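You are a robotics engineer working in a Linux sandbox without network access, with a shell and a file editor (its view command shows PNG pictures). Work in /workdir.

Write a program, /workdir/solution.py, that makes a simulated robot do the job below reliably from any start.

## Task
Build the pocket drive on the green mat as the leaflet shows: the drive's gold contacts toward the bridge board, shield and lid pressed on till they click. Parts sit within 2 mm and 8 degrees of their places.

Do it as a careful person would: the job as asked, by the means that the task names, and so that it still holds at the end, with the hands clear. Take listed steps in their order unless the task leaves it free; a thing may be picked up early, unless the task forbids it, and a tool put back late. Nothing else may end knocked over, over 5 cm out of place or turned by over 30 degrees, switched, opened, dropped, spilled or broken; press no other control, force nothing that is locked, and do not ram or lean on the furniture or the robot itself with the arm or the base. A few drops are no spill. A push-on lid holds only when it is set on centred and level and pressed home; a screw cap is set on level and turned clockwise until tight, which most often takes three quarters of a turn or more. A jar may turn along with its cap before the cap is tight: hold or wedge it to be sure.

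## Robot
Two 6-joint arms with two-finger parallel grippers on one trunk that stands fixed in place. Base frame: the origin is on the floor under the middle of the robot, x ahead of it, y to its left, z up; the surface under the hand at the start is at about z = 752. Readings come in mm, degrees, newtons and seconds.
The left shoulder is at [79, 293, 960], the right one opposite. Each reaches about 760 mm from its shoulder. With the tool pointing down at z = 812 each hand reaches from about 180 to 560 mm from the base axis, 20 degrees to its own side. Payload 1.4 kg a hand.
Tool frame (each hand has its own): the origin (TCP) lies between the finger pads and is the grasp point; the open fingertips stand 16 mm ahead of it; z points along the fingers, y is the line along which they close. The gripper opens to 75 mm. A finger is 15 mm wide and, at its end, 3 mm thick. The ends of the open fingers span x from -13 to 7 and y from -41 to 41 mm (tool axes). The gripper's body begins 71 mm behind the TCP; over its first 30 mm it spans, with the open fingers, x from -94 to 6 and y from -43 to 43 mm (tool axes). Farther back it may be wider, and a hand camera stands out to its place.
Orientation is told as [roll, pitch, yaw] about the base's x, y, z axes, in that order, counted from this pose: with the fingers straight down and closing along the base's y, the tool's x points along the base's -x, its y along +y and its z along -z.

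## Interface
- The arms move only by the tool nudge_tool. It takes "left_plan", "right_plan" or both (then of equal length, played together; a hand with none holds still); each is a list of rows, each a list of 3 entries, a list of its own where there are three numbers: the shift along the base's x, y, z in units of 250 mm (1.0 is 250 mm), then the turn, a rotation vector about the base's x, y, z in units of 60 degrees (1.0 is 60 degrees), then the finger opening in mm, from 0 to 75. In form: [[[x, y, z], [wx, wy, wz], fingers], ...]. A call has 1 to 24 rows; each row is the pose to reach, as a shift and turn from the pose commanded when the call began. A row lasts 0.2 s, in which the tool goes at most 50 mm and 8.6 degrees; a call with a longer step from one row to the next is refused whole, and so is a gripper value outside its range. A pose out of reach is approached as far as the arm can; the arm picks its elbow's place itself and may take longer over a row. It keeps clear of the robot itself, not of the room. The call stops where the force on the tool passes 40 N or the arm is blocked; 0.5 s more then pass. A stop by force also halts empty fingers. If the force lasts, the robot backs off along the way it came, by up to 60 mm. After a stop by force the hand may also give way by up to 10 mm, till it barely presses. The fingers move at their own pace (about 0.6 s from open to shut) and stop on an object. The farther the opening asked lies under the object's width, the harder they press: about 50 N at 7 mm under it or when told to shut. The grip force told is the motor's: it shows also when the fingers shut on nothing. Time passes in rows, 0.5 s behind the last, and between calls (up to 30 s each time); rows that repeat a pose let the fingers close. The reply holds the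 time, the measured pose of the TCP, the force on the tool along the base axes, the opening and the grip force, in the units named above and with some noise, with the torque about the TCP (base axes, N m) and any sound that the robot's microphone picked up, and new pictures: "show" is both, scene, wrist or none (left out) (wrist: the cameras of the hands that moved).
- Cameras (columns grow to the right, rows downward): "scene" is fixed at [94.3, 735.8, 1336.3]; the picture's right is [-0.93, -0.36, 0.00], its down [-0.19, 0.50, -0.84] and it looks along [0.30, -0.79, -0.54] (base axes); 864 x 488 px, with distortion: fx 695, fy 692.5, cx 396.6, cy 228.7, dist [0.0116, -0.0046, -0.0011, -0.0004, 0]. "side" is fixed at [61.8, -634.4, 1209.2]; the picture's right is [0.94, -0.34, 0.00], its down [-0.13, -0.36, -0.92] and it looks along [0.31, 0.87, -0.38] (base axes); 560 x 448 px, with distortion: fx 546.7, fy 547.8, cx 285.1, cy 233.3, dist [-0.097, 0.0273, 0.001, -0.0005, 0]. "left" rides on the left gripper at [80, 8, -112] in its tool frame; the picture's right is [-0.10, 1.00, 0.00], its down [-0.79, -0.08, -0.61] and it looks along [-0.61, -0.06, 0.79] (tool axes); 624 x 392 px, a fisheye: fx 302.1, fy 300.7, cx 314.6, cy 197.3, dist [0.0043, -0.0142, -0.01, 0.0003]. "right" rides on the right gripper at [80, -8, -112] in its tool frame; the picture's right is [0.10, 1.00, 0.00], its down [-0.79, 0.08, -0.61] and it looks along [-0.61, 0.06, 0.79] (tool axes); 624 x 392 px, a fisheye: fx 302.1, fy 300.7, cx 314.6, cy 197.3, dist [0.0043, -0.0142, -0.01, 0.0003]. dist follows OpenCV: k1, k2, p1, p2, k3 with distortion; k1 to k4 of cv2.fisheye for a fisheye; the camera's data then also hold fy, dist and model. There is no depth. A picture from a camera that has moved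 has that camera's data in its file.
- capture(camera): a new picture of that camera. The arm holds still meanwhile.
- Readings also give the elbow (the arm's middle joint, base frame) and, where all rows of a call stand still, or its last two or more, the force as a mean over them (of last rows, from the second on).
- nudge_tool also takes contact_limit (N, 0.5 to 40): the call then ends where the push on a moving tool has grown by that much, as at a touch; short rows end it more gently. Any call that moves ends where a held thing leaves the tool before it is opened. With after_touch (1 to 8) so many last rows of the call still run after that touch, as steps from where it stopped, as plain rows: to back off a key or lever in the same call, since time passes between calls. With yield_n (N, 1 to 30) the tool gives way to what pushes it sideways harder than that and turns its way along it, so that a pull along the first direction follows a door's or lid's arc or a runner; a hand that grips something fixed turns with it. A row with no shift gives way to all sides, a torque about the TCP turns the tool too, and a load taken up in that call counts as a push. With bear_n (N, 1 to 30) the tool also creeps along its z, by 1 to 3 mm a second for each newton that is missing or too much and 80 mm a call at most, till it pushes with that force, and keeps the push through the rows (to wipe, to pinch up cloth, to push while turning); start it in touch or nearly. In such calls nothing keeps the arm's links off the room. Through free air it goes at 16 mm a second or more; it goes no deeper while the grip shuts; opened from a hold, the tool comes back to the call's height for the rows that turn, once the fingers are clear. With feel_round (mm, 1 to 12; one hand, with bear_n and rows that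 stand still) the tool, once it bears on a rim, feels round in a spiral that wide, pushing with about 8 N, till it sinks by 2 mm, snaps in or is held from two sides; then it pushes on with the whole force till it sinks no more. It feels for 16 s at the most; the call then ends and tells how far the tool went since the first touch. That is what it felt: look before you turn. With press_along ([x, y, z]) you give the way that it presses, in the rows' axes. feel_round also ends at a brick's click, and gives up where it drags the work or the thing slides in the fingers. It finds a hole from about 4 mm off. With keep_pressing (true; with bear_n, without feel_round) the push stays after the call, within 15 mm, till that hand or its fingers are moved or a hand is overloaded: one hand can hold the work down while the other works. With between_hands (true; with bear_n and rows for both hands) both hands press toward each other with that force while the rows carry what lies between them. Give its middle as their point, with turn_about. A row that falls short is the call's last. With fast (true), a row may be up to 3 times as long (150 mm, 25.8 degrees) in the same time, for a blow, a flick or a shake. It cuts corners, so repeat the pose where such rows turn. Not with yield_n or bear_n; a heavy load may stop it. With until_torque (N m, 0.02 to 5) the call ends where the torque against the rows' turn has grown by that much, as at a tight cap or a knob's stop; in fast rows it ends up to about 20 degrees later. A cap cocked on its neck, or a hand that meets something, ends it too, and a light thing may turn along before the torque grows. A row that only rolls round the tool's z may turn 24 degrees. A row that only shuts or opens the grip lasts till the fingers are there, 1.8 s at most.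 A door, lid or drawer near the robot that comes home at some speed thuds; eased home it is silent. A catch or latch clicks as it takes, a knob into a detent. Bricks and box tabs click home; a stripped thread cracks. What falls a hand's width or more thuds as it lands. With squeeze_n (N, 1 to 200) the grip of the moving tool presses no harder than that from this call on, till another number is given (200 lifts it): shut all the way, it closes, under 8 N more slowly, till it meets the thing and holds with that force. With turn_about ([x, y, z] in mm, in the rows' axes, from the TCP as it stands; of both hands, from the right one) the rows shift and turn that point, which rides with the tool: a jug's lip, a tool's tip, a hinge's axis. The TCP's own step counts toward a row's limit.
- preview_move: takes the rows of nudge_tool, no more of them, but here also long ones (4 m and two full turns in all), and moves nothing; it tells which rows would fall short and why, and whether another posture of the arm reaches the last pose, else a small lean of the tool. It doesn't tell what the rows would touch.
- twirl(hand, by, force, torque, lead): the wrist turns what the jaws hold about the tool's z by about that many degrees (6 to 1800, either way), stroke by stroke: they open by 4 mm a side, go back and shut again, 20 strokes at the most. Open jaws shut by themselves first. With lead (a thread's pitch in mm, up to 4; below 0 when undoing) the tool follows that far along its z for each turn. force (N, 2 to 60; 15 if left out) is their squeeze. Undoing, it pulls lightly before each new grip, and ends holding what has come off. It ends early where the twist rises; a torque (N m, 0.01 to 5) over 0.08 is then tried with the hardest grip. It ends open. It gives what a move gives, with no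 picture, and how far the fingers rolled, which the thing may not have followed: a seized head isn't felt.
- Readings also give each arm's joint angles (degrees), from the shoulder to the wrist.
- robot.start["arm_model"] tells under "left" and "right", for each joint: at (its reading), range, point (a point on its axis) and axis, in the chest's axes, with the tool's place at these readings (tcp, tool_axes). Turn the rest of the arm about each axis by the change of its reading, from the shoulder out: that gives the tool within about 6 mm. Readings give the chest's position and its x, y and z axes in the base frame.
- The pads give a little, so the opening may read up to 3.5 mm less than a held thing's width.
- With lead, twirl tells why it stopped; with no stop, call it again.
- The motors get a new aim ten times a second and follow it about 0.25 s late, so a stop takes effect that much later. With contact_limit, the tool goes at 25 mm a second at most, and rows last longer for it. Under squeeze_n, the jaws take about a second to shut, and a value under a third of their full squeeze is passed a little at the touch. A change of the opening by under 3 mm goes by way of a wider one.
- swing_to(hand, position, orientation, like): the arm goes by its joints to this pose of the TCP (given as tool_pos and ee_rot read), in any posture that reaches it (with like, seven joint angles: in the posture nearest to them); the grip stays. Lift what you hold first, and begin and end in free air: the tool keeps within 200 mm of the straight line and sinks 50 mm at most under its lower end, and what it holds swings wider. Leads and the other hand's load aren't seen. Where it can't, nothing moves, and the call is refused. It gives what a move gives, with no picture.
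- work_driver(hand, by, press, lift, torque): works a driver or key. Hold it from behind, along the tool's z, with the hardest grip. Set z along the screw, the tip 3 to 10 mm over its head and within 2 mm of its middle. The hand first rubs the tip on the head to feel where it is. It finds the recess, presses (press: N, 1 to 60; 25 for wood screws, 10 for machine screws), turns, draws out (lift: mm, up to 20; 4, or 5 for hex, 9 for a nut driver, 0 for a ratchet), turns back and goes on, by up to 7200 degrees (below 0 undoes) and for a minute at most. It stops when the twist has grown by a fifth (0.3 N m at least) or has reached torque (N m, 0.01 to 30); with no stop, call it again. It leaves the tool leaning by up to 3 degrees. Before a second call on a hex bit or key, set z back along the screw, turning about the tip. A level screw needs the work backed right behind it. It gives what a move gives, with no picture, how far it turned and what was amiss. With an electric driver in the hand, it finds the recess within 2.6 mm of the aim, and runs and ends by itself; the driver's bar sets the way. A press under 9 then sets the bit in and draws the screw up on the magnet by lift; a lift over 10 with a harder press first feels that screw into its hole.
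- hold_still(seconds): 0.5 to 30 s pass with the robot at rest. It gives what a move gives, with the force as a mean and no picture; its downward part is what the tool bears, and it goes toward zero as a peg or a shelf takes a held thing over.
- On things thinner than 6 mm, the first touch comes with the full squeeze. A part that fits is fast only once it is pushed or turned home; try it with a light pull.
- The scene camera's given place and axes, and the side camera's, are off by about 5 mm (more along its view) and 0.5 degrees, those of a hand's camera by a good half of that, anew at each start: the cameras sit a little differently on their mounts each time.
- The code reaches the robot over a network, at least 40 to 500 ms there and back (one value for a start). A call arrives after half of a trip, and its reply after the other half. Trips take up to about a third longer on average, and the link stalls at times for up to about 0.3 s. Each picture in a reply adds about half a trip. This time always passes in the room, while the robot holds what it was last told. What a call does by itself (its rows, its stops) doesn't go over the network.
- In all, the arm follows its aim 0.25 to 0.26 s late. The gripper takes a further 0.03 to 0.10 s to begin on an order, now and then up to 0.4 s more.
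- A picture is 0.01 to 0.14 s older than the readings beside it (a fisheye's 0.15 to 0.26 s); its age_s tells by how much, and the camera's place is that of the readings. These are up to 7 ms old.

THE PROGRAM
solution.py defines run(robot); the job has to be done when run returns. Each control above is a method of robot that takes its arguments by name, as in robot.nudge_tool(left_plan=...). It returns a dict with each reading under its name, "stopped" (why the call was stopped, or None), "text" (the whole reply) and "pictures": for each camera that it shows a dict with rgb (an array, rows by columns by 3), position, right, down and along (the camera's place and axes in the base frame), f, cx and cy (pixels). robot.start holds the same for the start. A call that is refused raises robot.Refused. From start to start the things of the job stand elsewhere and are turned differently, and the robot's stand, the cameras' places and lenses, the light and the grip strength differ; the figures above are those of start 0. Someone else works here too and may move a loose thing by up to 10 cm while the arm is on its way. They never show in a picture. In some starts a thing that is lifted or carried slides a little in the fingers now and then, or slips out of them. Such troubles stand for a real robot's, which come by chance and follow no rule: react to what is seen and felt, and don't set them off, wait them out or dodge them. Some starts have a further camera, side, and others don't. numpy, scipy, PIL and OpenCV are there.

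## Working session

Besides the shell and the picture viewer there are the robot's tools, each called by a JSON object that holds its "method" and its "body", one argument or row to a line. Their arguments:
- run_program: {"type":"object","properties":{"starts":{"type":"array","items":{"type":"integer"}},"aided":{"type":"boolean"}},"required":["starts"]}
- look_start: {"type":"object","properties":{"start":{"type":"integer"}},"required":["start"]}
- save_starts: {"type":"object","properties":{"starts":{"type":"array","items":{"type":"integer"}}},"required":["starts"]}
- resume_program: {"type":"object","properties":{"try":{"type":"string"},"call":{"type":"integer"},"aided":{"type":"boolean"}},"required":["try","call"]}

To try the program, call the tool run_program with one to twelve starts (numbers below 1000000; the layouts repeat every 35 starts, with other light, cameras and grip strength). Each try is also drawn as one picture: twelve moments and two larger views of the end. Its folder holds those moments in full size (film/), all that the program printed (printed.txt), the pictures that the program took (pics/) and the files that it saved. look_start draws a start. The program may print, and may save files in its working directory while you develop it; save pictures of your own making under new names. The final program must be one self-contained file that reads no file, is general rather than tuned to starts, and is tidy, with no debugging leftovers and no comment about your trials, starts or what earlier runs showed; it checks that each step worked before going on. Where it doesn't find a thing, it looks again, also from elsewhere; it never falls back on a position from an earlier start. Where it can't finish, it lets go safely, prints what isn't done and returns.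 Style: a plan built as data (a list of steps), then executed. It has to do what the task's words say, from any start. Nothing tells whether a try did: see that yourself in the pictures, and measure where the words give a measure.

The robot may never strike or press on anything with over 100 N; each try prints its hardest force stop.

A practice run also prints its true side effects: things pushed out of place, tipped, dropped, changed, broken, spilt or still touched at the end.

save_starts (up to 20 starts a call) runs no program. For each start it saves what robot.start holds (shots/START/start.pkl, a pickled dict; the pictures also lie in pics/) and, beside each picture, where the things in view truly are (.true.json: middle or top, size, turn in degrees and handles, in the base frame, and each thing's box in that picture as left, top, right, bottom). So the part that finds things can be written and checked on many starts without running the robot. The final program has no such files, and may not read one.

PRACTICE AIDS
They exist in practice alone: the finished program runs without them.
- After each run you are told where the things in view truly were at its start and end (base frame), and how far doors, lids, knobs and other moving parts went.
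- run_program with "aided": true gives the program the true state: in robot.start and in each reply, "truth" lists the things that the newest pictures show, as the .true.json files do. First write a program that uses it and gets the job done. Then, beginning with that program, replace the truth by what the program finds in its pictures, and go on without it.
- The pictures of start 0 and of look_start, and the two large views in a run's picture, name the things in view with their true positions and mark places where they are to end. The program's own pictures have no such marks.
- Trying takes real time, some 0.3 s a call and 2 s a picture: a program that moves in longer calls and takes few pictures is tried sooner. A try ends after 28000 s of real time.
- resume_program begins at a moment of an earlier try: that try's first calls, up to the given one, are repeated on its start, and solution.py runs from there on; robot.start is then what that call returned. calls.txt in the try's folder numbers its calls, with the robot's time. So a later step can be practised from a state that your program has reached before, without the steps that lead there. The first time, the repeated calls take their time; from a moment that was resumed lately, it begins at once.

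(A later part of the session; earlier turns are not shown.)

```bash
cd /workdir && cat src/b_vision.py
```

```text
# ---------------------------------------------------------------- pictures and model fitting

SIDE_SHADE = 0.42


class View:
    """One picture with its lens and the camera pose that came with it."""

    def __init__(self, picture):
        self.rgb = np.ascontiguousarray(picture["rgb"][..., :3])
        self.height, self.width = self.rgb.shape[:2]
        self.focal = np.array([picture["f"], picture.get("fy", picture["f"])], float)
        self.centre = np.array([picture["cx"], picture["cy"]], float)
        self.dist = np.array(picture.get("dist", np.zeros(5)), float)
        self.fisheye = picture.get("model") == "fisheye"
        axes = np.column_stack([picture[k] for k in ("right", "down", "along")])
        self.hidden, self.smaller = None, {}
        self.told = pose(picture["position"], Rotation.from_matrix(axes).as_matrix())

    def shrunk(self, factor):
        if factor == 1:
            return self
        if factor not in self.smaller:
            small = self.smaller[factor] = copy.copy(self)
            small.width, small.height = self.width // factor, self.height // factor
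            small.rgb = cv2.resize(self.rgb[:small.height * factor, :small.width * factor],
                                   (small.width, small.height), interpolation=cv2.INTER_AREA)
            small.focal, small.centre = self.focal / factor, (self.centre + 0.5) / factor - 0.5
            if self.hidden is not None:
                small.hidden = cv2.resize(self.hidden.astype(np.float32), (small.width, small.height),
                                          interpolation=cv2.INTER_AREA) > 0.2
        return self.smaller[factor]

    def masked(self, hidden):
        """The same picture with these pixels left out of all fits."""
        other = copy.copy(self)
        other.hidden = hidden if self.hidden is None else hidden | self.hidden
        other.smaller = {}
        return other

    def _bend(self, angle):
        k, a2 = self.dist, angle * angle
        return 1 + a2 * (k[0] + a2 * (k[1] + a2 * (k[2] + a2 * k[3])))

    def _warp(self, xy):
        k1, k2, p1, p2, k3 = self.dist
        x, y = xy[..., 0], xy[..., 1]
        r2 = x * x + y * y
        gain = 1 + r2 * (k1 + r2 * (k2 + r2 * k3))
        return np.stack([x * gain + 2 * p1 * x * y + p2 * (r2 + 2 * x * x),
                         y * gain + 2 * p2 * x * y + p1 * (r2 + 2 * y * y)], -1)

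    def project(self, points):
        """Pixels of points given in the camera's frame."""
        xy, z = points[..., :2], points[..., 2]
        if self.fisheye:
            r = np.hypot(xy[..., 0], xy[..., 1]) + 1e-6
            angle = np.minimum(np.arctan2(r, z), 1.4)
            xy = xy * (angle * self._bend(angle) / r)[..., None]
        else:
            xy = self._warp(np.clip(xy / np.maximum(z, 1.0)[..., None], -1.2, 1.2))
        return xy * self.focal + self.centre

    def rays(self, pixels):
        bent = (np.asarray(pixels, float) - self.centre) / self.focal
        if self.fisheye:
            r = np.hypot(bent[..., 0], bent[..., 1]) + 1e-9
            angle = r
            for _ in range(4):
                angle = r / self._bend(angle)
            return np.concatenate([bent * (np.sin(angle) / r)[..., None], np.cos(angle)[..., None]], -1)
        xy = bent
        for _ in range(5):
            xy = xy + bent - self._warp(xy)
        return np.concatenate([xy, np.ones_like(xy[..., :1])], -1)

    def inside(self, pixels, border=2):
        u, v = pixels[..., 0], pixels[..., 1]
        ok = (u >= border) & (v >= border) & (u < self.width - border) & (v < self.height - border)
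        if self.fisheye:
            ok &= np.hypot(u - self.centre[0], v - self.centre[1]) < 0.48 * self.width
        return ok

    def on_plane(self, camera, pixels, height):
        """Where the rays of these pixels meet a level plane."""
        rays = self.rays(pixels) @ camera[:3, :3].T
        return camera[:3, 3] + rays * ((height - camera[2, 3]) / np.minimum(rays[..., 2:], -1e-3))


def rect(x0, x1, y0, y1, radius=0.0):
    x0, x1, y0, y1 = min(x0, x1), max(x0, x1), min(y0, y1), max(y0, y1)
    corners = [(x1 - radius, y1 - radius), (x0 + radius, y1 - radius),
               (x0 + radius, y0 + radius), (x1 - radius, y0 + radius)]
    steps = (0, 30, 60, 90) if radius else (0,)
    return np.array([(x + radius * math.cos(math.radians(90 * i + a)), y + radius * math.sin(math.radians(90 * i + a)))
                     for i, (x, y) in enumerate(corners) for a in steps])


def disc(x, y, radius):
    angles = np.radians(np.arange(15, 360, 30))
    return np.column_stack([x + radius * np.cos(angles), y + radius * np.sin(angles)])


@dataclass
class Block:
    """An upright prism; `top` tapers it, `hole` makes it a ring. The name's first word is its material."""
    name: str
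    outline: np.ndarray
    z0: float
    z1: float
    top: np.ndarray = None
    hole: np.ndarray = None

    def at(self, T):
        """The same block after a level move."""
        outline, top, hole = (None if ring is None else ring @ T[:2, :2].T + T[:2, 3]
                              for ring in (self.outline, self.top, self.hole))
        return Block(self.name, outline, self.z0 + T[2, 3], self.z1 + T[2, 3], top, hole)


class Shape:
    """Blocks cut into level slices, so that drawing from the bottom up hides what has to be hidden."""

    def __init__(self, blocks):
        self.blocks = blocks
        self.names = ["ground"]
        faces = []
        levels = sorted({round(z, 3) for b in blocks for z in (b.z0, b.z1)})
        for block in blocks:
            top = block.outline if block.top is None else block.top
            rings = [(block.outline, top)] + ([] if block.hole is None else [(block.hole[::-1],) * 2])
            cuts = [z for z in levels if block.z0 - 1e-3 <= z <= block.z1 + 1e-3]
            for low, high in zip(cuts, cuts[1:]):
                for foot, head in rings:
                    under, over = (self._ring(foot + (head - foot) * (z - block.z0) / (block.z1 - block.z0), z)
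                                   for z in (low, high))
                    for i in range(len(foot)):
                        quad = np.array([under[i - 1], under[i], over[i], over[i - 1]])
                        normal = np.cross(quad[1] - quad[0], quad[3] - quad[0])
                        side = round(math.atan2(normal[1], normal[0]) / (math.pi / 2)) % 4
                        faces.append(([quad], normal / norm(normal), high, f"{block.name.split()[0]} side {side}"))
            faces.append(([self._ring(head, block.z1) for _, head in rings], np.array([0, 0, 1.0]),
                          block.z1 + 0.002, f"{block.name} top"))
        self.names += sorted({f[3] for f in faces})
        self.label = np.array([self.names.index(f[3]) for f in faces] + [0])
        stuffs = sorted({name.split()[0] for name in self.names})
        self.shading = np.array([[(SIDE_SHADE if "side" in name else 1.0) * (name.split()[0] == stuff)
                                  for stuff in stuffs] for name in self.names], np.float32)
        self.normal = np.array([f[1] for f in faces])
        self.middle = np.array([f[0][0].mean(0) for f in faces])
        self.rank = np.array([f[2] for f in faces])
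        self.span = np.array([(f[0][0][:, 2].min(), f[0][0][:, 2].max()) for f in faces])
        points, self.loops, count = [], [], 0
        for face in faces:
            self.loops.append([])
            for loop in face[0]:
                points.append(self._dense(loop))
                self.loops[-1].append(slice(count, count + len(points[-1])))
                count += len(points[-1])
        self.points = np.vstack(points)

    @staticmethod
    def _ring(outline, z):
        return np.column_stack([outline, np.full(len(outline), z)])

    @staticmethod
    def _dense(loop):
        return np.vstack([np.linspace(a, b, int(norm(b - a) / 9) + 1, endpoint=False)
                          for a, b in zip(loop, np.roll(loop, -1, 0))])

    def draw(self, view, T, box, zoom):
        """Numbers of the faces in drawing order for each sample of the box, and that order."""
        eye = inv(T)[:3, 3] - self.middle
        front = np.flatnonzero((eye * self.normal).sum(1) > 0)
        order = front[np.lexsort((-norm(eye[front], axis=1), self.rank[front]))]
        pixels = (view.project(carry(T, self.points)) - box[:2] + 0.5) * zoom - 0.5
        fixed = np.round(pixels * 16).astype(np.int32)
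        canvas = np.zeros((box[3] * zoom, box[2] * zoom), np.uint16)
        for number, face in enumerate(order, 1):
            cv2.fillPoly(canvas, [fixed[s] for s in self.loops[face]], number, cv2.LINE_8, 4)
        return canvas, np.r_[-1, order]

    def cover(self, view, T, grow=0):
        canvas, _ = self.draw(view, T, np.array([0, 0, view.width, view.height]), 1)
        return cv2.dilate((canvas > 0).astype(np.uint8), np.ones((2 * grow + 1,) * 2, np.uint8)) > 0


@dataclass
class Fit:
    T: np.ndarray
    info: np.ndarray
    misfit: float = 1.0
    seen: float = 0.0
    colours: dict = None
    explained: float = 0.0


def compare(view, shape, T, blur, merge, tile, sharp):
    """Draws the shape with the face colours that suit the picture best, and gives the misfit and its slope."""
    pixels = view.project(carry(T, shape.points))
    share = view.inside(pixels).mean()
    pad = 3 + 2 * blur
    low = np.maximum(pixels.min(0) - pad, 0).astype(int)
    size = (np.minimum(pixels.max(0) + pad, (view.width, view.height)) - low).astype(int) + 1
    if share < 0.15 or size.min() < 6:
        return None
    tiles = np.maximum(np.round(size / tile), 1).astype(int)
    edge = -(-size // tiles)
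    w, h = edge * tiles
    box = np.r_[low, w, h]
    zoom = 4 if w * h > 6000 or merge else 6
    canvas, order = shape.draw(view, T, box, zoom)
    used, compact = np.unique(shape.label[order], return_inverse=True)
    cells = (np.arange(h * zoom)[:, None] // zoom * w + np.arange(w * zoom) // zoom) * len(used)
    cover = np.bincount((cells + compact[canvas]).ravel(), minlength=w * h * len(used))
    cover = cover.reshape(h, w, -1).astype(np.float32) / zoom ** 2
    if len(used) < 2:
        return None
    shading = shape.shading[used]
    shading = shading[:, shading.any(0)]
    if merge:
        cover, shading = cover @ shading, np.eye(shading.shape[1], dtype=np.float32)
    cover = cv2.GaussianBlur(cover, (0, 0), math.hypot(blur, sharp))

    u, v = np.meshgrid(np.arange(w) + low[0], np.arange(h) + low[1])
    valid = view.inside(np.dstack([u, v]))
    u, v = np.minimum(u, view.width - 1), np.minimum(v, view.height - 1)
    if view.hidden is not None:
        valid &= ~view.hidden[v, u]
    mass = cv2.GaussianBlur(valid.astype(np.float32), (0, 0), blur)
    image = cv2.GaussianBlur(view.rgb[v, u] * valid[..., None].astype(np.float32), (0, 0), blur)
    image /= np.maximum(mass, 1e-3)[..., None]
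    du, dv = (cv2.Sobel(cover, -1, i, 1 - i, ksize=1, scale=0.5) for i in (1, 0))
    near = np.einsum("ijk,ijk->ij", du, du) + np.einsum("ijk,ijk->ij", dv, dv) > (0.012 / (blur + 1)) ** 2
    weight = near * valid * np.clip(2 * mass - 1, 0, 1)
    if weight.sum() < 40:
        return None

    # Each pixel moves with the point of the uppermost face around it.
    uppermost = cv2.dilate(canvas[zoom // 2::zoom, zoom // 2::zoom], np.ones((5, 5), np.uint8))
    face = order[uppermost][near]
    eye = inv(T)
    rays = view.rays(np.column_stack([u[near], v[near]])) @ eye[:3, :3].T
    slant = np.minimum((rays * shape.normal[face]).sum(1), -1e-4)
    z = eye[2, 3] + rays[:, 2] * ((shape.middle[face] - eye[:3, 3]) * shape.normal[face]).sum(1) / slant
    z = np.where(face < 0, shape.span.mean(), np.clip(z, *shape.span[face].T))
    points = eye[:3, 3] + rays * ((z - eye[2, 3]) / np.minimum(rays[:, 2], -1e-3))[:, None]
    seen_at = carry(T, points)
    origin = view.project(seen_at)
    shifts = np.stack([view.project(seen_at + 0.01 * T[:3, k]) - origin for k in range(3)], 1) * 100
    flow = np.zeros((h, w, 2, 6), np.float32)
    flow[near] = np.concatenate([shifts.transpose(0, 2, 1),
                                 np.radians(np.cross(points[:, None], shifts.transpose(0, 2, 1)))], -1)

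    def split(a):
        a = a.reshape(tiles[1], edge[1], tiles[0], edge[0], -1).transpose(0, 2, 1, 3, 4)
        return a.reshape(tiles.prod(), edge.prod(), -1)

    busy = split(weight).sum((1, 2)) > 3
    A, du, dv, image, flow, base = (split(a)[busy].astype(np.float32) for a in (cover, du, dv, image, flow, weight))
    weight = base
    ridge, slack = (np.eye(n, dtype=np.float32) for n in shading.shape)
    for _ in range(2):
        Aw = (A * weight).transpose(0, 2, 1)
        gram, pull = Aw @ A, Aw @ image
        mean = (image * weight).sum((0, 1)) / weight.sum()
        shaded = shading @ np.linalg.solve(shading.T @ gram.sum(0) @ shading + 0.1 * slack,
                                           shading.T @ pull.sum(0) + 0.1 * mean)
        overall = np.linalg.solve(gram.sum(0) + ridge, pull.sum(0) + shaded)
        colours = np.linalg.solve(gram + 3 * ridge, pull + 3 * overall)
        rest = image - A @ colours
        scatter = (rest * weight).reshape(-1, 3).T @ rest.reshape(-1, 3) / weight.sum()
        white = np.linalg.cholesky(inv(scatter + np.eye(3) * (1 + 0.03 * np.trace(scatter)))).astype(np.float32)
        weight = base / (1 + np.square(rest @ white).sum(-1, keepdims=True) / 8)
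    colours, odd = colours @ white, rest @ white
    slope = -((du @ colours)[..., None] * flow[:, :, None, :6] + (dv @ colours)[..., None] * flow[:, :, None, 6:])
    slope = slope.reshape(len(A), -1, 18)
    slope -= A @ np.linalg.solve(gram + 3 * ridge, Aw @ slope)
    slope = slope.reshape(-1, 6)
    scaled = slope * np.repeat(weight.ravel(), 3)[:, None] / (12 * (blur ** 2 + sharp ** 2))
    plain = image - (image * base).sum(1, keepdims=True) / base.sum(1, keepdims=True)
    fit = Fit(T, (scaled.T @ slope).astype(float),
              misfit=float(np.sqrt((rest ** 2 * base).sum() / (plain ** 2 * base).sum())),
              seen=float(share * base.sum() / near.sum()),
              colours={} if merge else {shape.names[k]: (c, float(n)) for k, c, n in zip(used, overall, (A * base).sum((0, 1)))},
              explained=float(((plain ** 2 - rest ** 2) * base).sum()))
    return fit, (scaled.T @ odd.ravel()).astype(float)


def refine(view, shape, guess, prior, reach=2, tile=24, start=None, fine=True, steps=8):
    """Pose of the shape in the camera's frame.

    `prior` tells how firmly the guess holds, in the shape's axes; `reach` is how many pixels it may be off.
    """
    T, fit = guess if start is None else start, None
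    stages = [(k, 1.0, True) for k in (8, 4, 2, 1) if 2 * k <= reach] + [(1, 0.6, False)] * fine
    for factor, blur, merge in stages:
        small = view.shrunk(factor)
        for _ in range(steps):
            result = compare(small, shape, T, blur, merge, 2 * tile if merge else tile, 0.4 + 0.5 / factor)
            if result is None:
                if factor == 1:
                    return None
                break
            fit, pull = result
            step = np.linalg.solve(fit.info + prior, pull - prior @ to_six(inv(guess) @ T))
            change = np.abs(small.project(carry(T @ from_six(step), shape.points[::7]))
                            - small.project(carry(T, shape.points[::7]))).max()
            T = T @ from_six(step * min(1.0, 2.5 / max(change, 1e-6)))
            if change < (0.3 if merge else 0.1):
                break
    fit.T = T
    return fit
```

```bash
cd /workdir && cat src/c_parts.py
```

```text
# ---------------------------------------------------------------- the parts (origin: middle of the foot, +x: board end)

TABLE = 752.0
ON_REST = TABLE + 14.0
FLOOR = 2.3
POCKETS = [flat(24.0, 23.0, FLOOR, 0), flat(-46.0, 23.0, FLOOR, 90),
           flat(-46.0, -23.0, FLOOR, 180), flat(24.0, -23.0, FLOOR, 270)]


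def decal(name, outline, height):
    return Block(name, outline, height + 0.01, height + 0.01)


def case_blocks():
    outline = rect(-55, 55, -32, 32, 3.2)
    blocks = [Block("grey floor", outline, 0, FLOOR),
              Block("grey rim", outline, FLOOR, 5.9, hole=rect(-53.2, 53.2, -30.2, 30.2, 1.4))]
    for s in (1, -1):
        fences = [rect(x0, x1, s * 15.0, s * 15.8) for x0, x1 in ((-53.2, -38.0), (16.0, 32.0))]
        fences += [rect(x, x + 0.8, s * 15.8, s * 30.2) for x in (-38.8, 16.0, 31.2)]
        blocks += [Block("grey fence", fence, FLOOR, 4.2) for fence in fences]
        blocks += [Block("grey boss", disc(42.35, s * 19.5, 2.7), FLOOR, 4.2),
                   Block("grey pin", disc(42.35, s * 19.5, 1.25), 4.2, 8.3),
                   Block("grey post", disc(50.7, s * 27.7, 2.15), FLOOR, 11.5, top=disc(50.7, s * 27.7, 1.5))]
    return blocks


def finger_blocks(opening, body=False):
    """Both fingers in the hand's frame: origin between their ends, z up along them, x away from the camera."""
    levels = [(1.3, -5.3, 4.8, 0, 2.3), (2.3, -5.9, 6.7, 0, 2.7), (26.5, -4.8, 26.9, 0.6, 7.5), (59.3, -5.1, 49, 2.1, 20.7)]
    levels += [(88, -6, 70, 0, 36)] * body
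    blocks = []
    for s in (1, -1):
        cuts = [np.array([(back, inner / 2 + min(outer, 3)), (front, outer), (front, inner), (back, inner / 2)])
                for _, front, back, inner, outer in levels]
        cuts = [((cut + (0, opening / 2)) * (1, s))[::s] for cut in cuts]
        blocks += [Block("finger", cuts[i], levels[i][0], levels[i + 1][0], top=cuts[i + 1])
                   for i in range(len(cuts) - 1)]
    return blocks + [Block("finger body", rect(-8, 110, -75, 75), 85, 88)] * body


@dataclass(eq=False)
class Kind:
    """A sort of part.

    `half` is half its length and width, and its height. `marks` are the (colour, weight, x0, x1, y0, y1) that give it
    away from above, at height `face`. `grips` are hand poses in its frame, with the width between the fingers.
    """
    name: str
    shape: Shape
    half: tuple
    face: float
    marks: list
    grips: list
    period: float = 360.0

    @property
    def big(self):
        return self.half[0] > 30

    @property
    def radius(self):
        return math.hypot(*self.half[:2])


def border(colour, weight, x, y, gap=3, width=4):
    """Marks on a frame round a part."""
    return [(colour, weight / 4, *box) for s in (1, -1) for box in (
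        (-x, x, s * (y + gap), s * (y + gap + width)), (s * (x + gap), s * (x + gap + width), -y, y))]


def across(height, width):
    return [(flat(0, 0, height, yaw), width) for yaw in (0, 180)]


CASE = Kind("case", Shape(case_blocks()), (55, 32, 12), 5,
            [("pale", 1.0, -52, 52, -29, 29), *border("pale", -1.0, 55, 32), ("blue", -1.0, -52, 52, -29, 29)],
            across(1.5, 64) + [(flat(x, 0, 2.9, yaw), 1.8) for x in (54.1, -54.1) for yaw in (90, 270)])
BOARD = Kind("bridge board", Shape([
    Block("green plate", rect(-9, 9, -23, 23), 0, 2.0),
    decal("hole left", disc(0, 19.5, 1.95), 2.0), decal("hole right", disc(0, -19.5, 1.95), 2.0),
    Block("steel socket", rect(-2.45, 10.25, -13.9, -1.75), 2.0, 8.9),
    Block("black chip", rect(-5.8, 5.5, 2.7, 13.6), 2.0, 4.0),
    Block("cream strip", rect(-9.15, -7.05, -13.1, 12.95), 2.0, 3.4)]), (10, 23, 8.9), 4,
    [("green", 0.2, -8, 8, 16, 22), ("green", 0.2, -8, 8, -22, -17), ("pale", 0.4, 0, 8, -12, -4),
     ("dark", 0.2, -3, 3, 5, 11), ("pale", 0.2, -9, -7, -12, 12), *border("pale", -2.0, 10, 23, 5)],
    [(flat(3.9, -7.8, 4.4 if yaw % 180 else 5.0, yaw), 12.7 if yaw % 180 else 12.15) for yaw in (0, 90, 180, 270)])
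SHIELD = Kind("chip shield", Shape([Block("brass can", rect(-7.1, 7.1, -7.1, 7.1, 1.4), 0, 6.4)]), (7.1, 7.1, 6.4), 5,
              [("warm", 1.0, -5, 5, -5, 5), *border("warm", -3.0, 7, 7, 6)],
              [(flat(0, 0, 2.8, yaw), 14.2) for yaw in (0, 90, 180, 270)], period=90.0)
BUMPER = Kind("bumper", Shape([
    Block("rubber floor", rect(-6.5, 6.5, -6.5, 6.5), 0, 2.8),
    Block("rubber wall", np.array([(6.5, 6.5), (-6.5, 6.5), (-6.5, 4.45), (4.45, 4.45), (4.45, -6.5), (6.5, -6.5)]),
          2.8, 11.8)]), (6.5, 6.5, 11.8), 5,
    [("blue", 1.0, -4, 4, -4, 4), *border("blue", -3.0, 7, 7, 9)],
    [(flat(0 if yaw % 180 else 3.0, 3.0 if yaw % 180 else 0, 6.4, yaw), 13.0) for yaw in (0, 90, 180, 270)])
DRIVE = Kind("drive", Shape([
    Block("steel body", rect(-39, 39, -26.85, 26.85, 1.6), 0, 7.9),
    decal("paper label", rect(-35.4, 17.9, -24, 24), 7.9), decal("blue band", rect(17.9, 27.1, -24, 24), 7.9),
    decal("gold contacts", rect(33.8, 38.9, -18.75, 18.75), 7.9)]), (39, 27, 7.9), 7.9,
    [("pale", 0.5, -33, 15, -22, 22), ("blue", 0.5, 20, 25, -22, 22), ("warm", 0.25, 35, 38, -17, 17),
     ("blue", -1.0, -33, 15, -22, 22), *border("pale", -0.3, 39, 27)],
    across(2.8, 53.7))
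LID = Kind("lid", Shape([
    Block("dark shell", rect(-55, 55, -31.8, 31.8, 2.8), 0, 11.8, top=rect(-54.7, 54.7, -31.5, 31.5, 2.8)),
    decal("orange stripe", rect(41.75, 50.85, -28, 28), 11.8)]), (55, 32, 11.8), 11.8,
    [("dark", 0.5, -52, 38, -29, 29), ("warm", 0.6, 44, 49, -26, 26), ("warm", -1.0, -52, 38, -29, 29),
     *border("dark", -0.2, 55, 32, 8)],
    across(4.0, 63.6))

ROUND_STRIPE = flat(92.6, 0, 0, 180)
INSIDE = Shape([decal("floor", rect(-50, 50, -27, 27), FLOOR)])

# Where each sort of part may sit in the case, and how far above its seat it first meets what guides it.
SEATS = {BOARD: [flat(42.35, 0, 4.2)], SHIELD: [flat(42.2, 8.15, 6.2, yaw) for yaw in (0, 90, 180, 270)],
         BUMPER: POCKETS, DRIVE: [flat(-11.0, 0, 5.1)], LID: [flat(0, 0, 5.9)]}
ENTRY = {BOARD: 4.4, SHIELD: 2.0, BUMPER: 1.9, DRIVE: 9.0, LID: 8.0}
COUNTS = {CASE: 1, LID: 1, DRIVE: 1, BOARD: 1, SHIELD: 1, BUMPER: 4}
# The black board on which the bridge board, shield and drive come: its place in the bridge board's frame, its half size.
TRAY = (flat(0, 20, TABLE - ON_REST), (52, 95, 4))

ON_TRAY = {DRIVE: flat(0, 70, 0), BOARD: flat(0, 0, 0), SHIELD: flat(0, -50, 0)}

TINTS = {"rubber": "blue", "blue": "blue", "brass": "warm", "orange": "warm", "green": "green", "dark": "plain"}


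def colour_maps(rgb, gain):
    """How far each pixel belongs to each colour, from 0 to 1. `gain` brings the mat to its usual colour."""
    r, g, b = np.moveaxis(rgb.astype(np.float32) * gain, -1, 0)
    burnt = np.clip((rgb.min(-1) - 190.0) / 40, 0, 1)

    def ramp(value, low, high):
        return np.clip((value - low) / (high - low), 0, 1)

    maps = {"green": ramp((g - np.maximum(r, b)) / (g + 8), 0.08, 0.18) * (1 - burnt),
            "blue": ramp((b - g) / (b + 8), 0.10, 0.20) * ramp((b - r) / (b + 8), 0.25, 0.4),
            "warm": ramp((r - b) / (r + 15), 0.28, 0.45) * ramp(r / (g + 1), 0.9, 1.0)}
    neutral = np.clip(1 - sum(maps.values()), 0, 1)
    light = ramp((r + g + b) / 3, 75, 110)
    return {**maps, "plain": neutral, "pale": neutral * light, "dark": neutral * (1 - light)}


def mat_gain(rgb):
    """Channel gains that undo a camera's exposure and colour cast, judged by the mat; None if little of it shows."""
    pixels = rgb[::4, ::4].reshape(-1, 3).astype(np.float32)
    r, g, b = pixels.T
    mat = pixels[(g > 1.22 * r) & (g > 1.08 * b) & (g > 35)]
    return np.array([70, 122, 88], np.float32) / np.median(mat, 0) if len(mat) > 0.04 * len(pixels) else None


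class Plot:
    """A grid over the table."""

    def __init__(self, x0, x1, y0, y1, step):
        self.step, self.corner = step, np.array([x0, y0], float)
        self.xy = np.dstack(np.meshgrid(np.arange(x0, x1, step), np.arange(y0, y1, step), indexing="ij")).astype(float)

    def paint(self, view, camera, height, gain, slant=65):
        """Colour maps of a picture laid onto the grid at that height, and which cells the picture shows."""
        points = np.dstack([self.xy, np.full(self.xy.shape[:2], height)])
        local = carry(inv(camera), points)
        pixels = view.project(local).astype(np.float32)
        shown = view.inside(pixels, 4) & (local[..., 2] > 0)
        shown &= camera[2, 3] - height > math.cos(math.radians(slant)) * norm(local, axis=-1)
        if view.hidden is not None:
            shown &= cv2.remap(view.hidden.astype(np.uint8), pixels, None, cv2.INTER_NEAREST) == 0
        maps = colour_maps(cv2.remap(view.rgb, pixels, None, cv2.INTER_LINEAR), gain)
        return {name: (values * shown).astype(np.float32) for name, values in maps.items()}, shown

    def search(self, maps, kind, count):
        """The likeliest (score, x, y, yaw) of a kind of part."""
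        margin = int(80 / self.step)
        padded = {name: np.pad(cv2.blur(values, (2, 2)) if kind.big else values, margin) for name, values in maps.items()}
        rows, columns = self.xy.shape[:2]
        best, best_yaw = np.full((rows, columns), -9.0, np.float32), np.zeros((rows, columns))
        spots = []
        for colour, weight, x0, x1, y0, y1 in kind.marks:
            pitch = 13 if kind.big else 4
            xs, ys = (np.linspace(a, b, int(abs(b - a) / pitch + 1.6)) if abs(b - a) > 0.4 * pitch else [(a + b) / 2]
                      for a, b in ((x0, x1), (y0, y1)))
            spots += [(colour, weight / (len(xs) * len(ys)), x, y) for x in xs for y in ys]
        for yaw in np.arange(0, {CASE: 180, BUMPER: 1, SHIELD: 1}.get(kind, 360), 7.5 if kind.big else 15):
            score = np.zeros((rows, columns), np.float32)
            cells = np.round(carry(flat(0, 0, 0, yaw), [(x, y, 0) for _, _, x, y in spots]) / self.step).astype(int)
            for (colour, weight, _, _), (i, j, _) in zip(spots, cells + margin):
                score += np.float32(weight) * padded[colour][i:i + rows, j:j + columns]
            best_yaw[score > best] = yaw
            best = np.maximum(best, score)
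        found, best = [], cv2.GaussianBlur(best, (0, 0), 0.6 if kind.big else 1.0)
        for _ in range(count):
            cell = np.unravel_index(best.argmax(), best.shape)
            found.append((float(best[cell]), *self.xy[cell], best_yaw[cell]))
            best[norm(self.xy - self.xy[cell], axis=-1) < max(14, 0.6 * kind.radius)] = -9
        return found
```

```bash
cd /workdir && cat src/d_arm.py
```

```text
# ---------------------------------------------------------------- one arm

SHOULDER, UPPER_ARM, FOREARM, CRANK, WRIST_LINK = 20.0, 264.0, 252.24, 13.76, 74.0
WRIST = np.array([44.0, 0.0, 182.3])
TOOL = pose((0, 0, 16), np.diag([-1.0, 1.0, -1.0]))
LIMITS = np.array([[-100, 100], [-25, 118], [26, 170], [-88, 88], [30, 150], [-118, 118]], float)
# Points of the hand, and the least x at which they keep clear of the beam that carries the arms.
BEAM_GUARD = np.array([[44, 0, 230, 252], [-80, 0, 128, 136], [94, 0, 100, 200]], float)
CARRY_HEIGHT = TABLE + 34.0
WIND_UP = 5.0

# What the readings may hide: joint zeros, sag that goes with posture, play, camera mount, and the arm's own mount.
ZERO, SAG, PLAY, MOUNT, BASE = (slice(i, i + 6) for i in range(0, 30, 6))
ERROR_SIGMAS = np.array([[0.8, 1.1, 1.0, 3.0, 2.5, 2.5], [0.4, 0.4, 0.4, 0.5, 0.4, 0.15], [0.13, 0.1, 0.07, 0.12, 0.14, 0.1],
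                         [3.0, 3.0, 3.0, 0.4, 0.4, 0.4], [2.5, 3.0, 3.5, 0.6, 0.7, 0.01]]).ravel()
WRIST_SAG = 0.9
MID_JOINTS = np.array([30.0, 35.0, 100.0, 45.0, 90.0, 0.0])
# The posture in which the readings tell the fingertips' place best.
HOME_JOINTS = np.array([3.0, 30.0, 100.0, 50.0, 90.0, 3.0])


class Trouble(Exception):
    """A step did not go as it should."""


def turn_about(axis, degrees):
    """Rotation matrices about one axis, for any number of angles."""
    angle, (i, j) = np.radians(degrees), ((1, 2), (2, 0), (0, 1))[axis]
    turn = np.zeros((*np.shape(angle), 3, 3))
    turn[..., axis, axis] = 1
    turn[..., i, i] = turn[..., j, j] = np.cos(angle)
    turn[..., j, i], turn[..., i, j] = np.sin(angle), -np.sin(angle)
    return turn


def between(start, end, share):
    """A pose on the straight way from one pose to another."""
    turn = Rotation.from_matrix(end[:3, :3] @ start[:3, :3].T).as_rotvec(degrees=True)
    return pose(start[:3, 3] + share * (end[:3, 3] - start[:3, 3]), rot(share * turn) @ start[:3, :3])


def apart(a, b):
    """Distance and angle between two poses."""
    return norm(a[:3, 3] - b[:3, 3]), norm(to_six(inv(a) @ b)[3:])


def off_beam(hands):
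    return (hands[..., 0, :3] @ BEAM_GUARD[:, :3].T + hands[..., 0, 3:] - BEAM_GUARD[:, 3]).min(-1)


class Arm:
    """An arm, its camera and its gripper. `read` and `aim` are hand poses as the motors have them; `hand` is true."""

    def __init__(self, robot, name):
        self.robot, self.name, self.side = robot, name, 1 if name == "left" else -1
        self.base = np.array(robot.start["chest position"]).round() + (60, 300 * self.side, 0)
        self.home = pose(self.forward(HOME_JOINTS)[:3, 3])
        self.errors = np.zeros(len(ERROR_SIGMAS))
        self.errors[BASE] = (0, 0, 0, 0.25 * self.side, -0.6, 0)
        self.note(robot.start)
        self.aim, self.lag, self.lessons, self.opening = self.read, np.zeros(6), 0, 75.0
        self.mount = inv(self.read) @ View(robot.start["pictures"][name]).told
        self.tips = inv(self.mount)
        self.held, self.snapped = None, False

    def note(self, reply):
        turn = Rotation.from_euler("xyz", reply[f"{self.name}_ee_rot"], degrees=True).as_matrix()
        self.read = pose(reply[f"{self.name}_tool_pos"], turn) @ flat(0, 0, -16)
        self.joints = self.inverse(self.read)
        self.width, self.force = reply[f"{self.name}_gripper_width"], np.array(reply[f"{self.name}_force"])
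        self.reply = reply

    def forward(self, joints):
        """Hand poses for any number of sets of joint angles."""
        q = np.moveaxis(joints, -1, 0)
        swing, pitch = turn_about(2, -self.side * q[0]), q[1] + q[2] + q[3]
        angles, links = np.radians(np.stack([q[1], q[1] + q[2] - CRANK, pitch], -1)), (UPPER_ARM, FOREARM, WRIST_LINK)
        hands = np.zeros((*np.shape(pitch), 4, 4))
        turn = hands[..., :3, :3] = (swing @ turn_about(1, pitch - 180) @ turn_about(0, self.side * (q[4] - 90))
                                     @ turn_about(2, self.side * q[5]))
        out, up = (SHOULDER + np.sin(angles) @ links)[..., None], (np.cos(angles) @ links)[..., None]
        hands[..., :3, 3], hands[..., 3, 3] = self.base + swing[..., 0] * out + swing[..., 2] * up - turn @ WRIST, 1
        return hands

    def inverse(self, hands):
        """Joint angles for any number of hand poses. Out of reach, the elbow's angle comes out too small."""
        turn = hands[..., :3, :3]
        x, y, z = np.moveaxis(hands[..., :3, 3] + turn @ WRIST - self.base, -1, 0)
        swing = np.arctan2(y, x)
        c, s = np.cos(swing)[..., None], np.sin(swing)[..., None]
        out, sideways = c * turn[..., 0, :] + s * turn[..., 1, :], c * turn[..., 1, :] - s * turn[..., 0, :]
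        pitch = np.arctan2(out[..., 2], turn[..., 2, 2]) + np.pi
        reach, z = np.hypot(x, y) - SHOULDER - WRIST_LINK * np.sin(pitch), z - WRIST_LINK * np.cos(pitch)
        bend = np.arccos(np.clip((reach ** 2 + z ** 2 - UPPER_ARM ** 2 - FOREARM ** 2) / (2 * UPPER_ARM * FOREARM), -1, 1))
        lift = np.arctan2(reach, z) - np.arctan2(FOREARM * np.sin(bend), UPPER_ARM + FOREARM * np.cos(bend))
        elbow = bend + math.radians(CRANK)
        return np.degrees(np.stack([-self.side * swing, lift, elbow, pitch - lift - elbow,
                                    np.pi / 2 - self.side * np.arcsin(np.clip(sideways[..., 2], -1, 1)),
                                    self.side * np.arctan2(sideways[..., 0], sideways[..., 1])], -1))

    @staticmethod
    def _slack(joints, errors):
        load = (joints - MID_JOINTS) / 60
        load[..., 3] = np.sin(np.radians(joints[..., 1:4].sum(-1)))
        return errors[ZERO] + errors[PLAY] + load * (errors[SAG] + (0, 0, 0, WRIST_SAG, 0, 0))

    def error_covariance(self):
        mix = np.eye(len(ERROR_SIGMAS))
        mix[BASE, ZERO][:3] = (self.home - self.forward(HOME_JOINTS + np.eye(6)))[:, :3, 3].T
        return mix @ np.diag(ERROR_SIGMAS ** 2) @ mix.T

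    def _footing(self, errors):
        return self.home @ from_six(errors[BASE]) @ inv(self.home)

    def camera_at(self, joints, errors):
        frame = self._footing(errors) @ self.forward(joints + self._slack(joints, errors))
        return frame @ self.mount @ from_six(errors[MOUNT])

    @property
    def camera(self):
        return self.camera_at(self.joints, self.errors)

    @property
    def hand(self):
        return self.camera @ self.tips

    def joints_for(self, hands):
        to_tips = self.mount @ from_six(self.errors[MOUNT]) @ self.tips
        true = self.inverse(inv(self._footing(self.errors)) @ hands @ inv(to_tips))
        return true - self._slack(true - self._slack(true, self.errors), self.errors)

    def room(self, hands):
        """How far true hand poses are from the arm's limits, in about degrees; below 0 they cannot be reached."""
        joints = self.joints_for(hands)
        return np.minimum(np.minimum(joints - LIMITS[:, 0], LIMITS[:, 1] - joints).min(-1), off_beam(self.forward(joints)))

    def command_for(self, hand):
        """The aim at which the hand, on its way down, comes to rest in this true pose."""
        frame = self.forward(self.joints_for(hand))
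        return pose(frame[:3, 3] - self.lag[:3], rot(-self.lag[3:]) @ frame[:3, :3])

    def miss(self):
        return np.r_[self.read[:3, 3] - self.aim[:3, 3], to_six(self.read @ inv(self.aim))[3:]]

    def line(self, start, end, rows=1, stride=40.0):
        distance, angle = apart(start, end)
        rows = max(rows, int(distance / stride) + 1, int(angle / 7) + 1)
        return [between(start, end, (i + 1) / rows) for i in range(rows)]

    def arc(self, start, end):
        """A way that swings round the shoulder and turns each wrist joint evenly, so that none meets its limit."""
        ends = self.inverse(np.array([start, end]))
        wrists = [carry(T, WRIST) - self.base for T in (start, end)]
        count = 12 + int(np.abs(ends[1] - ends[0]).max())
        way, least = [], [min(10.0, off_beam(T)) for T in (start, end)]
        for share in np.linspace(0, 1, count):
            frame = self.forward(ends[0] + share * (ends[1] - ends[0]))
            wrist = carry(frame, WRIST) - self.base
            wrist[:2] *= np.interp(share, (0, 1), [norm(w[:2]) for w in wrists]) / norm(wrist[:2])
            frame[:2, 3] = (self.base + wrist - frame[:3, :3] @ WRIST)[:2]
            frame[2, 3] = np.interp(share, (0, 1), (start[2, 3], end[2, 3]))
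            frame[0, 3] += max(0.0, np.interp(share, (0, 1), least) - off_beam(frame))
            way.append(frame)
        kept = [start]
        for this, following in zip(way[1:], way[2:]):
            distance, angle = apart(kept[-1], following)
            if distance > 42 or angle > 8:
                kept.append(this)
        return kept[1:] + [end]

    def rows(self, aims, openings):
        start = self.aim @ TOOL
        return [[((tool[:3, 3] - start[:3, 3]) / 250).tolist(), (to_six(tool @ inv(start))[3:] / 60).tolist(), float(gap)]
                for tool, gap in zip((aim @ TOOL for aim in aims), openings)]

    def play(self, aims, opening=None, look=False, **options):
        """Sends the hand through these aims, with one opening for all or one each. Tells whether all were played."""
        openings = list(np.broadcast_to(self.opening if opening is None else opening, len(aims)))
        aims, openings = list(aims) + aims[-1:] * look, openings + openings[-1:] * look
        while aims:
            count = len(aims) if len(aims) <= 24 else min(24, len(aims) - 4)
            show = {"show": "wrist"} if look and count == len(aims) else {}
            reply = self.robot.nudge_tool(**{f"{self.name}_plan": self.rows(aims[:count], openings[:count])},
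                                          **show, **options)
            self.note(reply)
            for sound in re.findall(r"\b(snap|click|pop)", " ".join(re.findall(r"heard.*", reply["text"]))):
                self.snapped = sound != "pop"
            trace_call(self, aims[count - 1], reply)
            self.aim, self.opening = aims[count - 1], openings[count - 1]
            if reply["stopped"] or "out of reach" in reply["text"]:
                self.aim, self.lag, self.lessons = self.read, np.zeros(6), 0
                return False
            aims, openings = aims[count:], openings[count:]
        return True

    def must_play(self, aims, opening=None, look=False, **options):
        if not self.play(aims, opening, look, **options):
            raise Trouble(f"the {self.name} arm stopped: {self.reply['stopped'] or 'out of reach'}")

    def learn_lag(self, touching=False):
        """Learns from the last way down how far from its aim the hand comes to rest."""
        self.lessons = 1 if not touching and norm((self.miss() - self.lag)[:3]) > 6 else self.lessons + 1
        gain = np.maximum(1 / self.lessons, (0.35, 0.35, 0.25, 0.5, 0.5, 0.5))
        self.lag += gain * (self.miss() - self.lag) * (np.array([1, 1, 0, 0, 0, 1]) if touching else 1)

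    def way_down(self, above, goal):
        """A small swing aside, which takes up the play in the joints always the same way, and then briskly down."""
        out = above[:2, 3] - self.base[:2]
        aside = moved(above, np.array([-out[1], out[0], 0]) * self.side * WIND_UP / norm(out))
        return [aside] * 2 + [above] * 2 + self.line(above, goal, stride=11)

    def way_up(self, height):
        start = moved(self.aim, (0, 0, max(0.0, height - self.aim[2, 3])))
        return start, self.line(self.aim, start, rows=2, stride=25) if start[2, 3] > self.aim[2, 3] + 0.5 else []

    def travel(self, hand, opening=None, clearance=0.0):
        """Goes up to a safe height, over to a true hand pose and down to it, and takes a picture."""
        goal = self.command_for(hand)
        start, rise = self.way_up(CARRY_HEIGHT + clearance + self.read[2, 3] - self.hand[2, 3])
        hops = [max(8.0, CARRY_HEIGHT + share * clearance - hand[2, 3]) for share in (1, 0.7, 0.4, 0)]
        hop = next((hop for hop in hops if self.room(moved(hand, (0, 0, hop))) > 0), hops[-1])
        down = self.way_down(moved(goal, (0, 0, hop)), goal)
        way = self.arc(start, down[0]) + down[1:]
        self.must_play(rise + way, [self.opening] * len(rise) + [self.opening if opening is None else opening] * len(way), True)
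        self.lessons = min(self.lessons, 1)
        self.learn_lag()

    def drop_to(self, hand, hop, look=True):
        """Comes down to a true hand pose nearby, from `hop` above it."""
        goal = self.command_for(hand)
        start, rise = self.way_up(goal[2, 3] + hop)
        down = self.way_down(moved(goal, (0, 0, hop)), goal)
        over = self.line(start, moved(down[0], (0, 0, start[2, 3] - down[0][2, 3])), stride=25)
        self.must_play(rise + over + self.line(over[-1], down[0], stride=25) + down[2:], look=look)

    def settle(self, hand, hop, tolerance=0.9):
        """Comes down to a true hand pose in free air, and again until the readings show it within the tolerance."""
        for attempt in range(5):
            self.drop_to(hand, hop, look=False)
            if self.pressing() > 3.5:
                raise Trouble(f"the {self.name} hand met something on its way down")
            self.learn_lag()
            if np.abs(self.hand[:3, 3] - hand[:3, 3]).max() < tolerance * (1 + attempt / 4):
                return

    def rise(self, height, opening=None, look=False):
        self.must_play(self.line(self.aim, moved(self.aim, (0, 0, height)), rows=2, stride=20), opening, look)

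    def shift(self, down, look=False):
        self.must_play(self.line(self.aim, moved(self.aim, (0, 0, -down)), stride=6), look=look)

    def pressing(self):
        """How many mm the aim lies deeper than the hand would need in free air."""
        return self.miss()[2] - self.lag[2]

    def set_fingers(self, opening, **options):
        self.must_play([self.aim], opening, **options)
```

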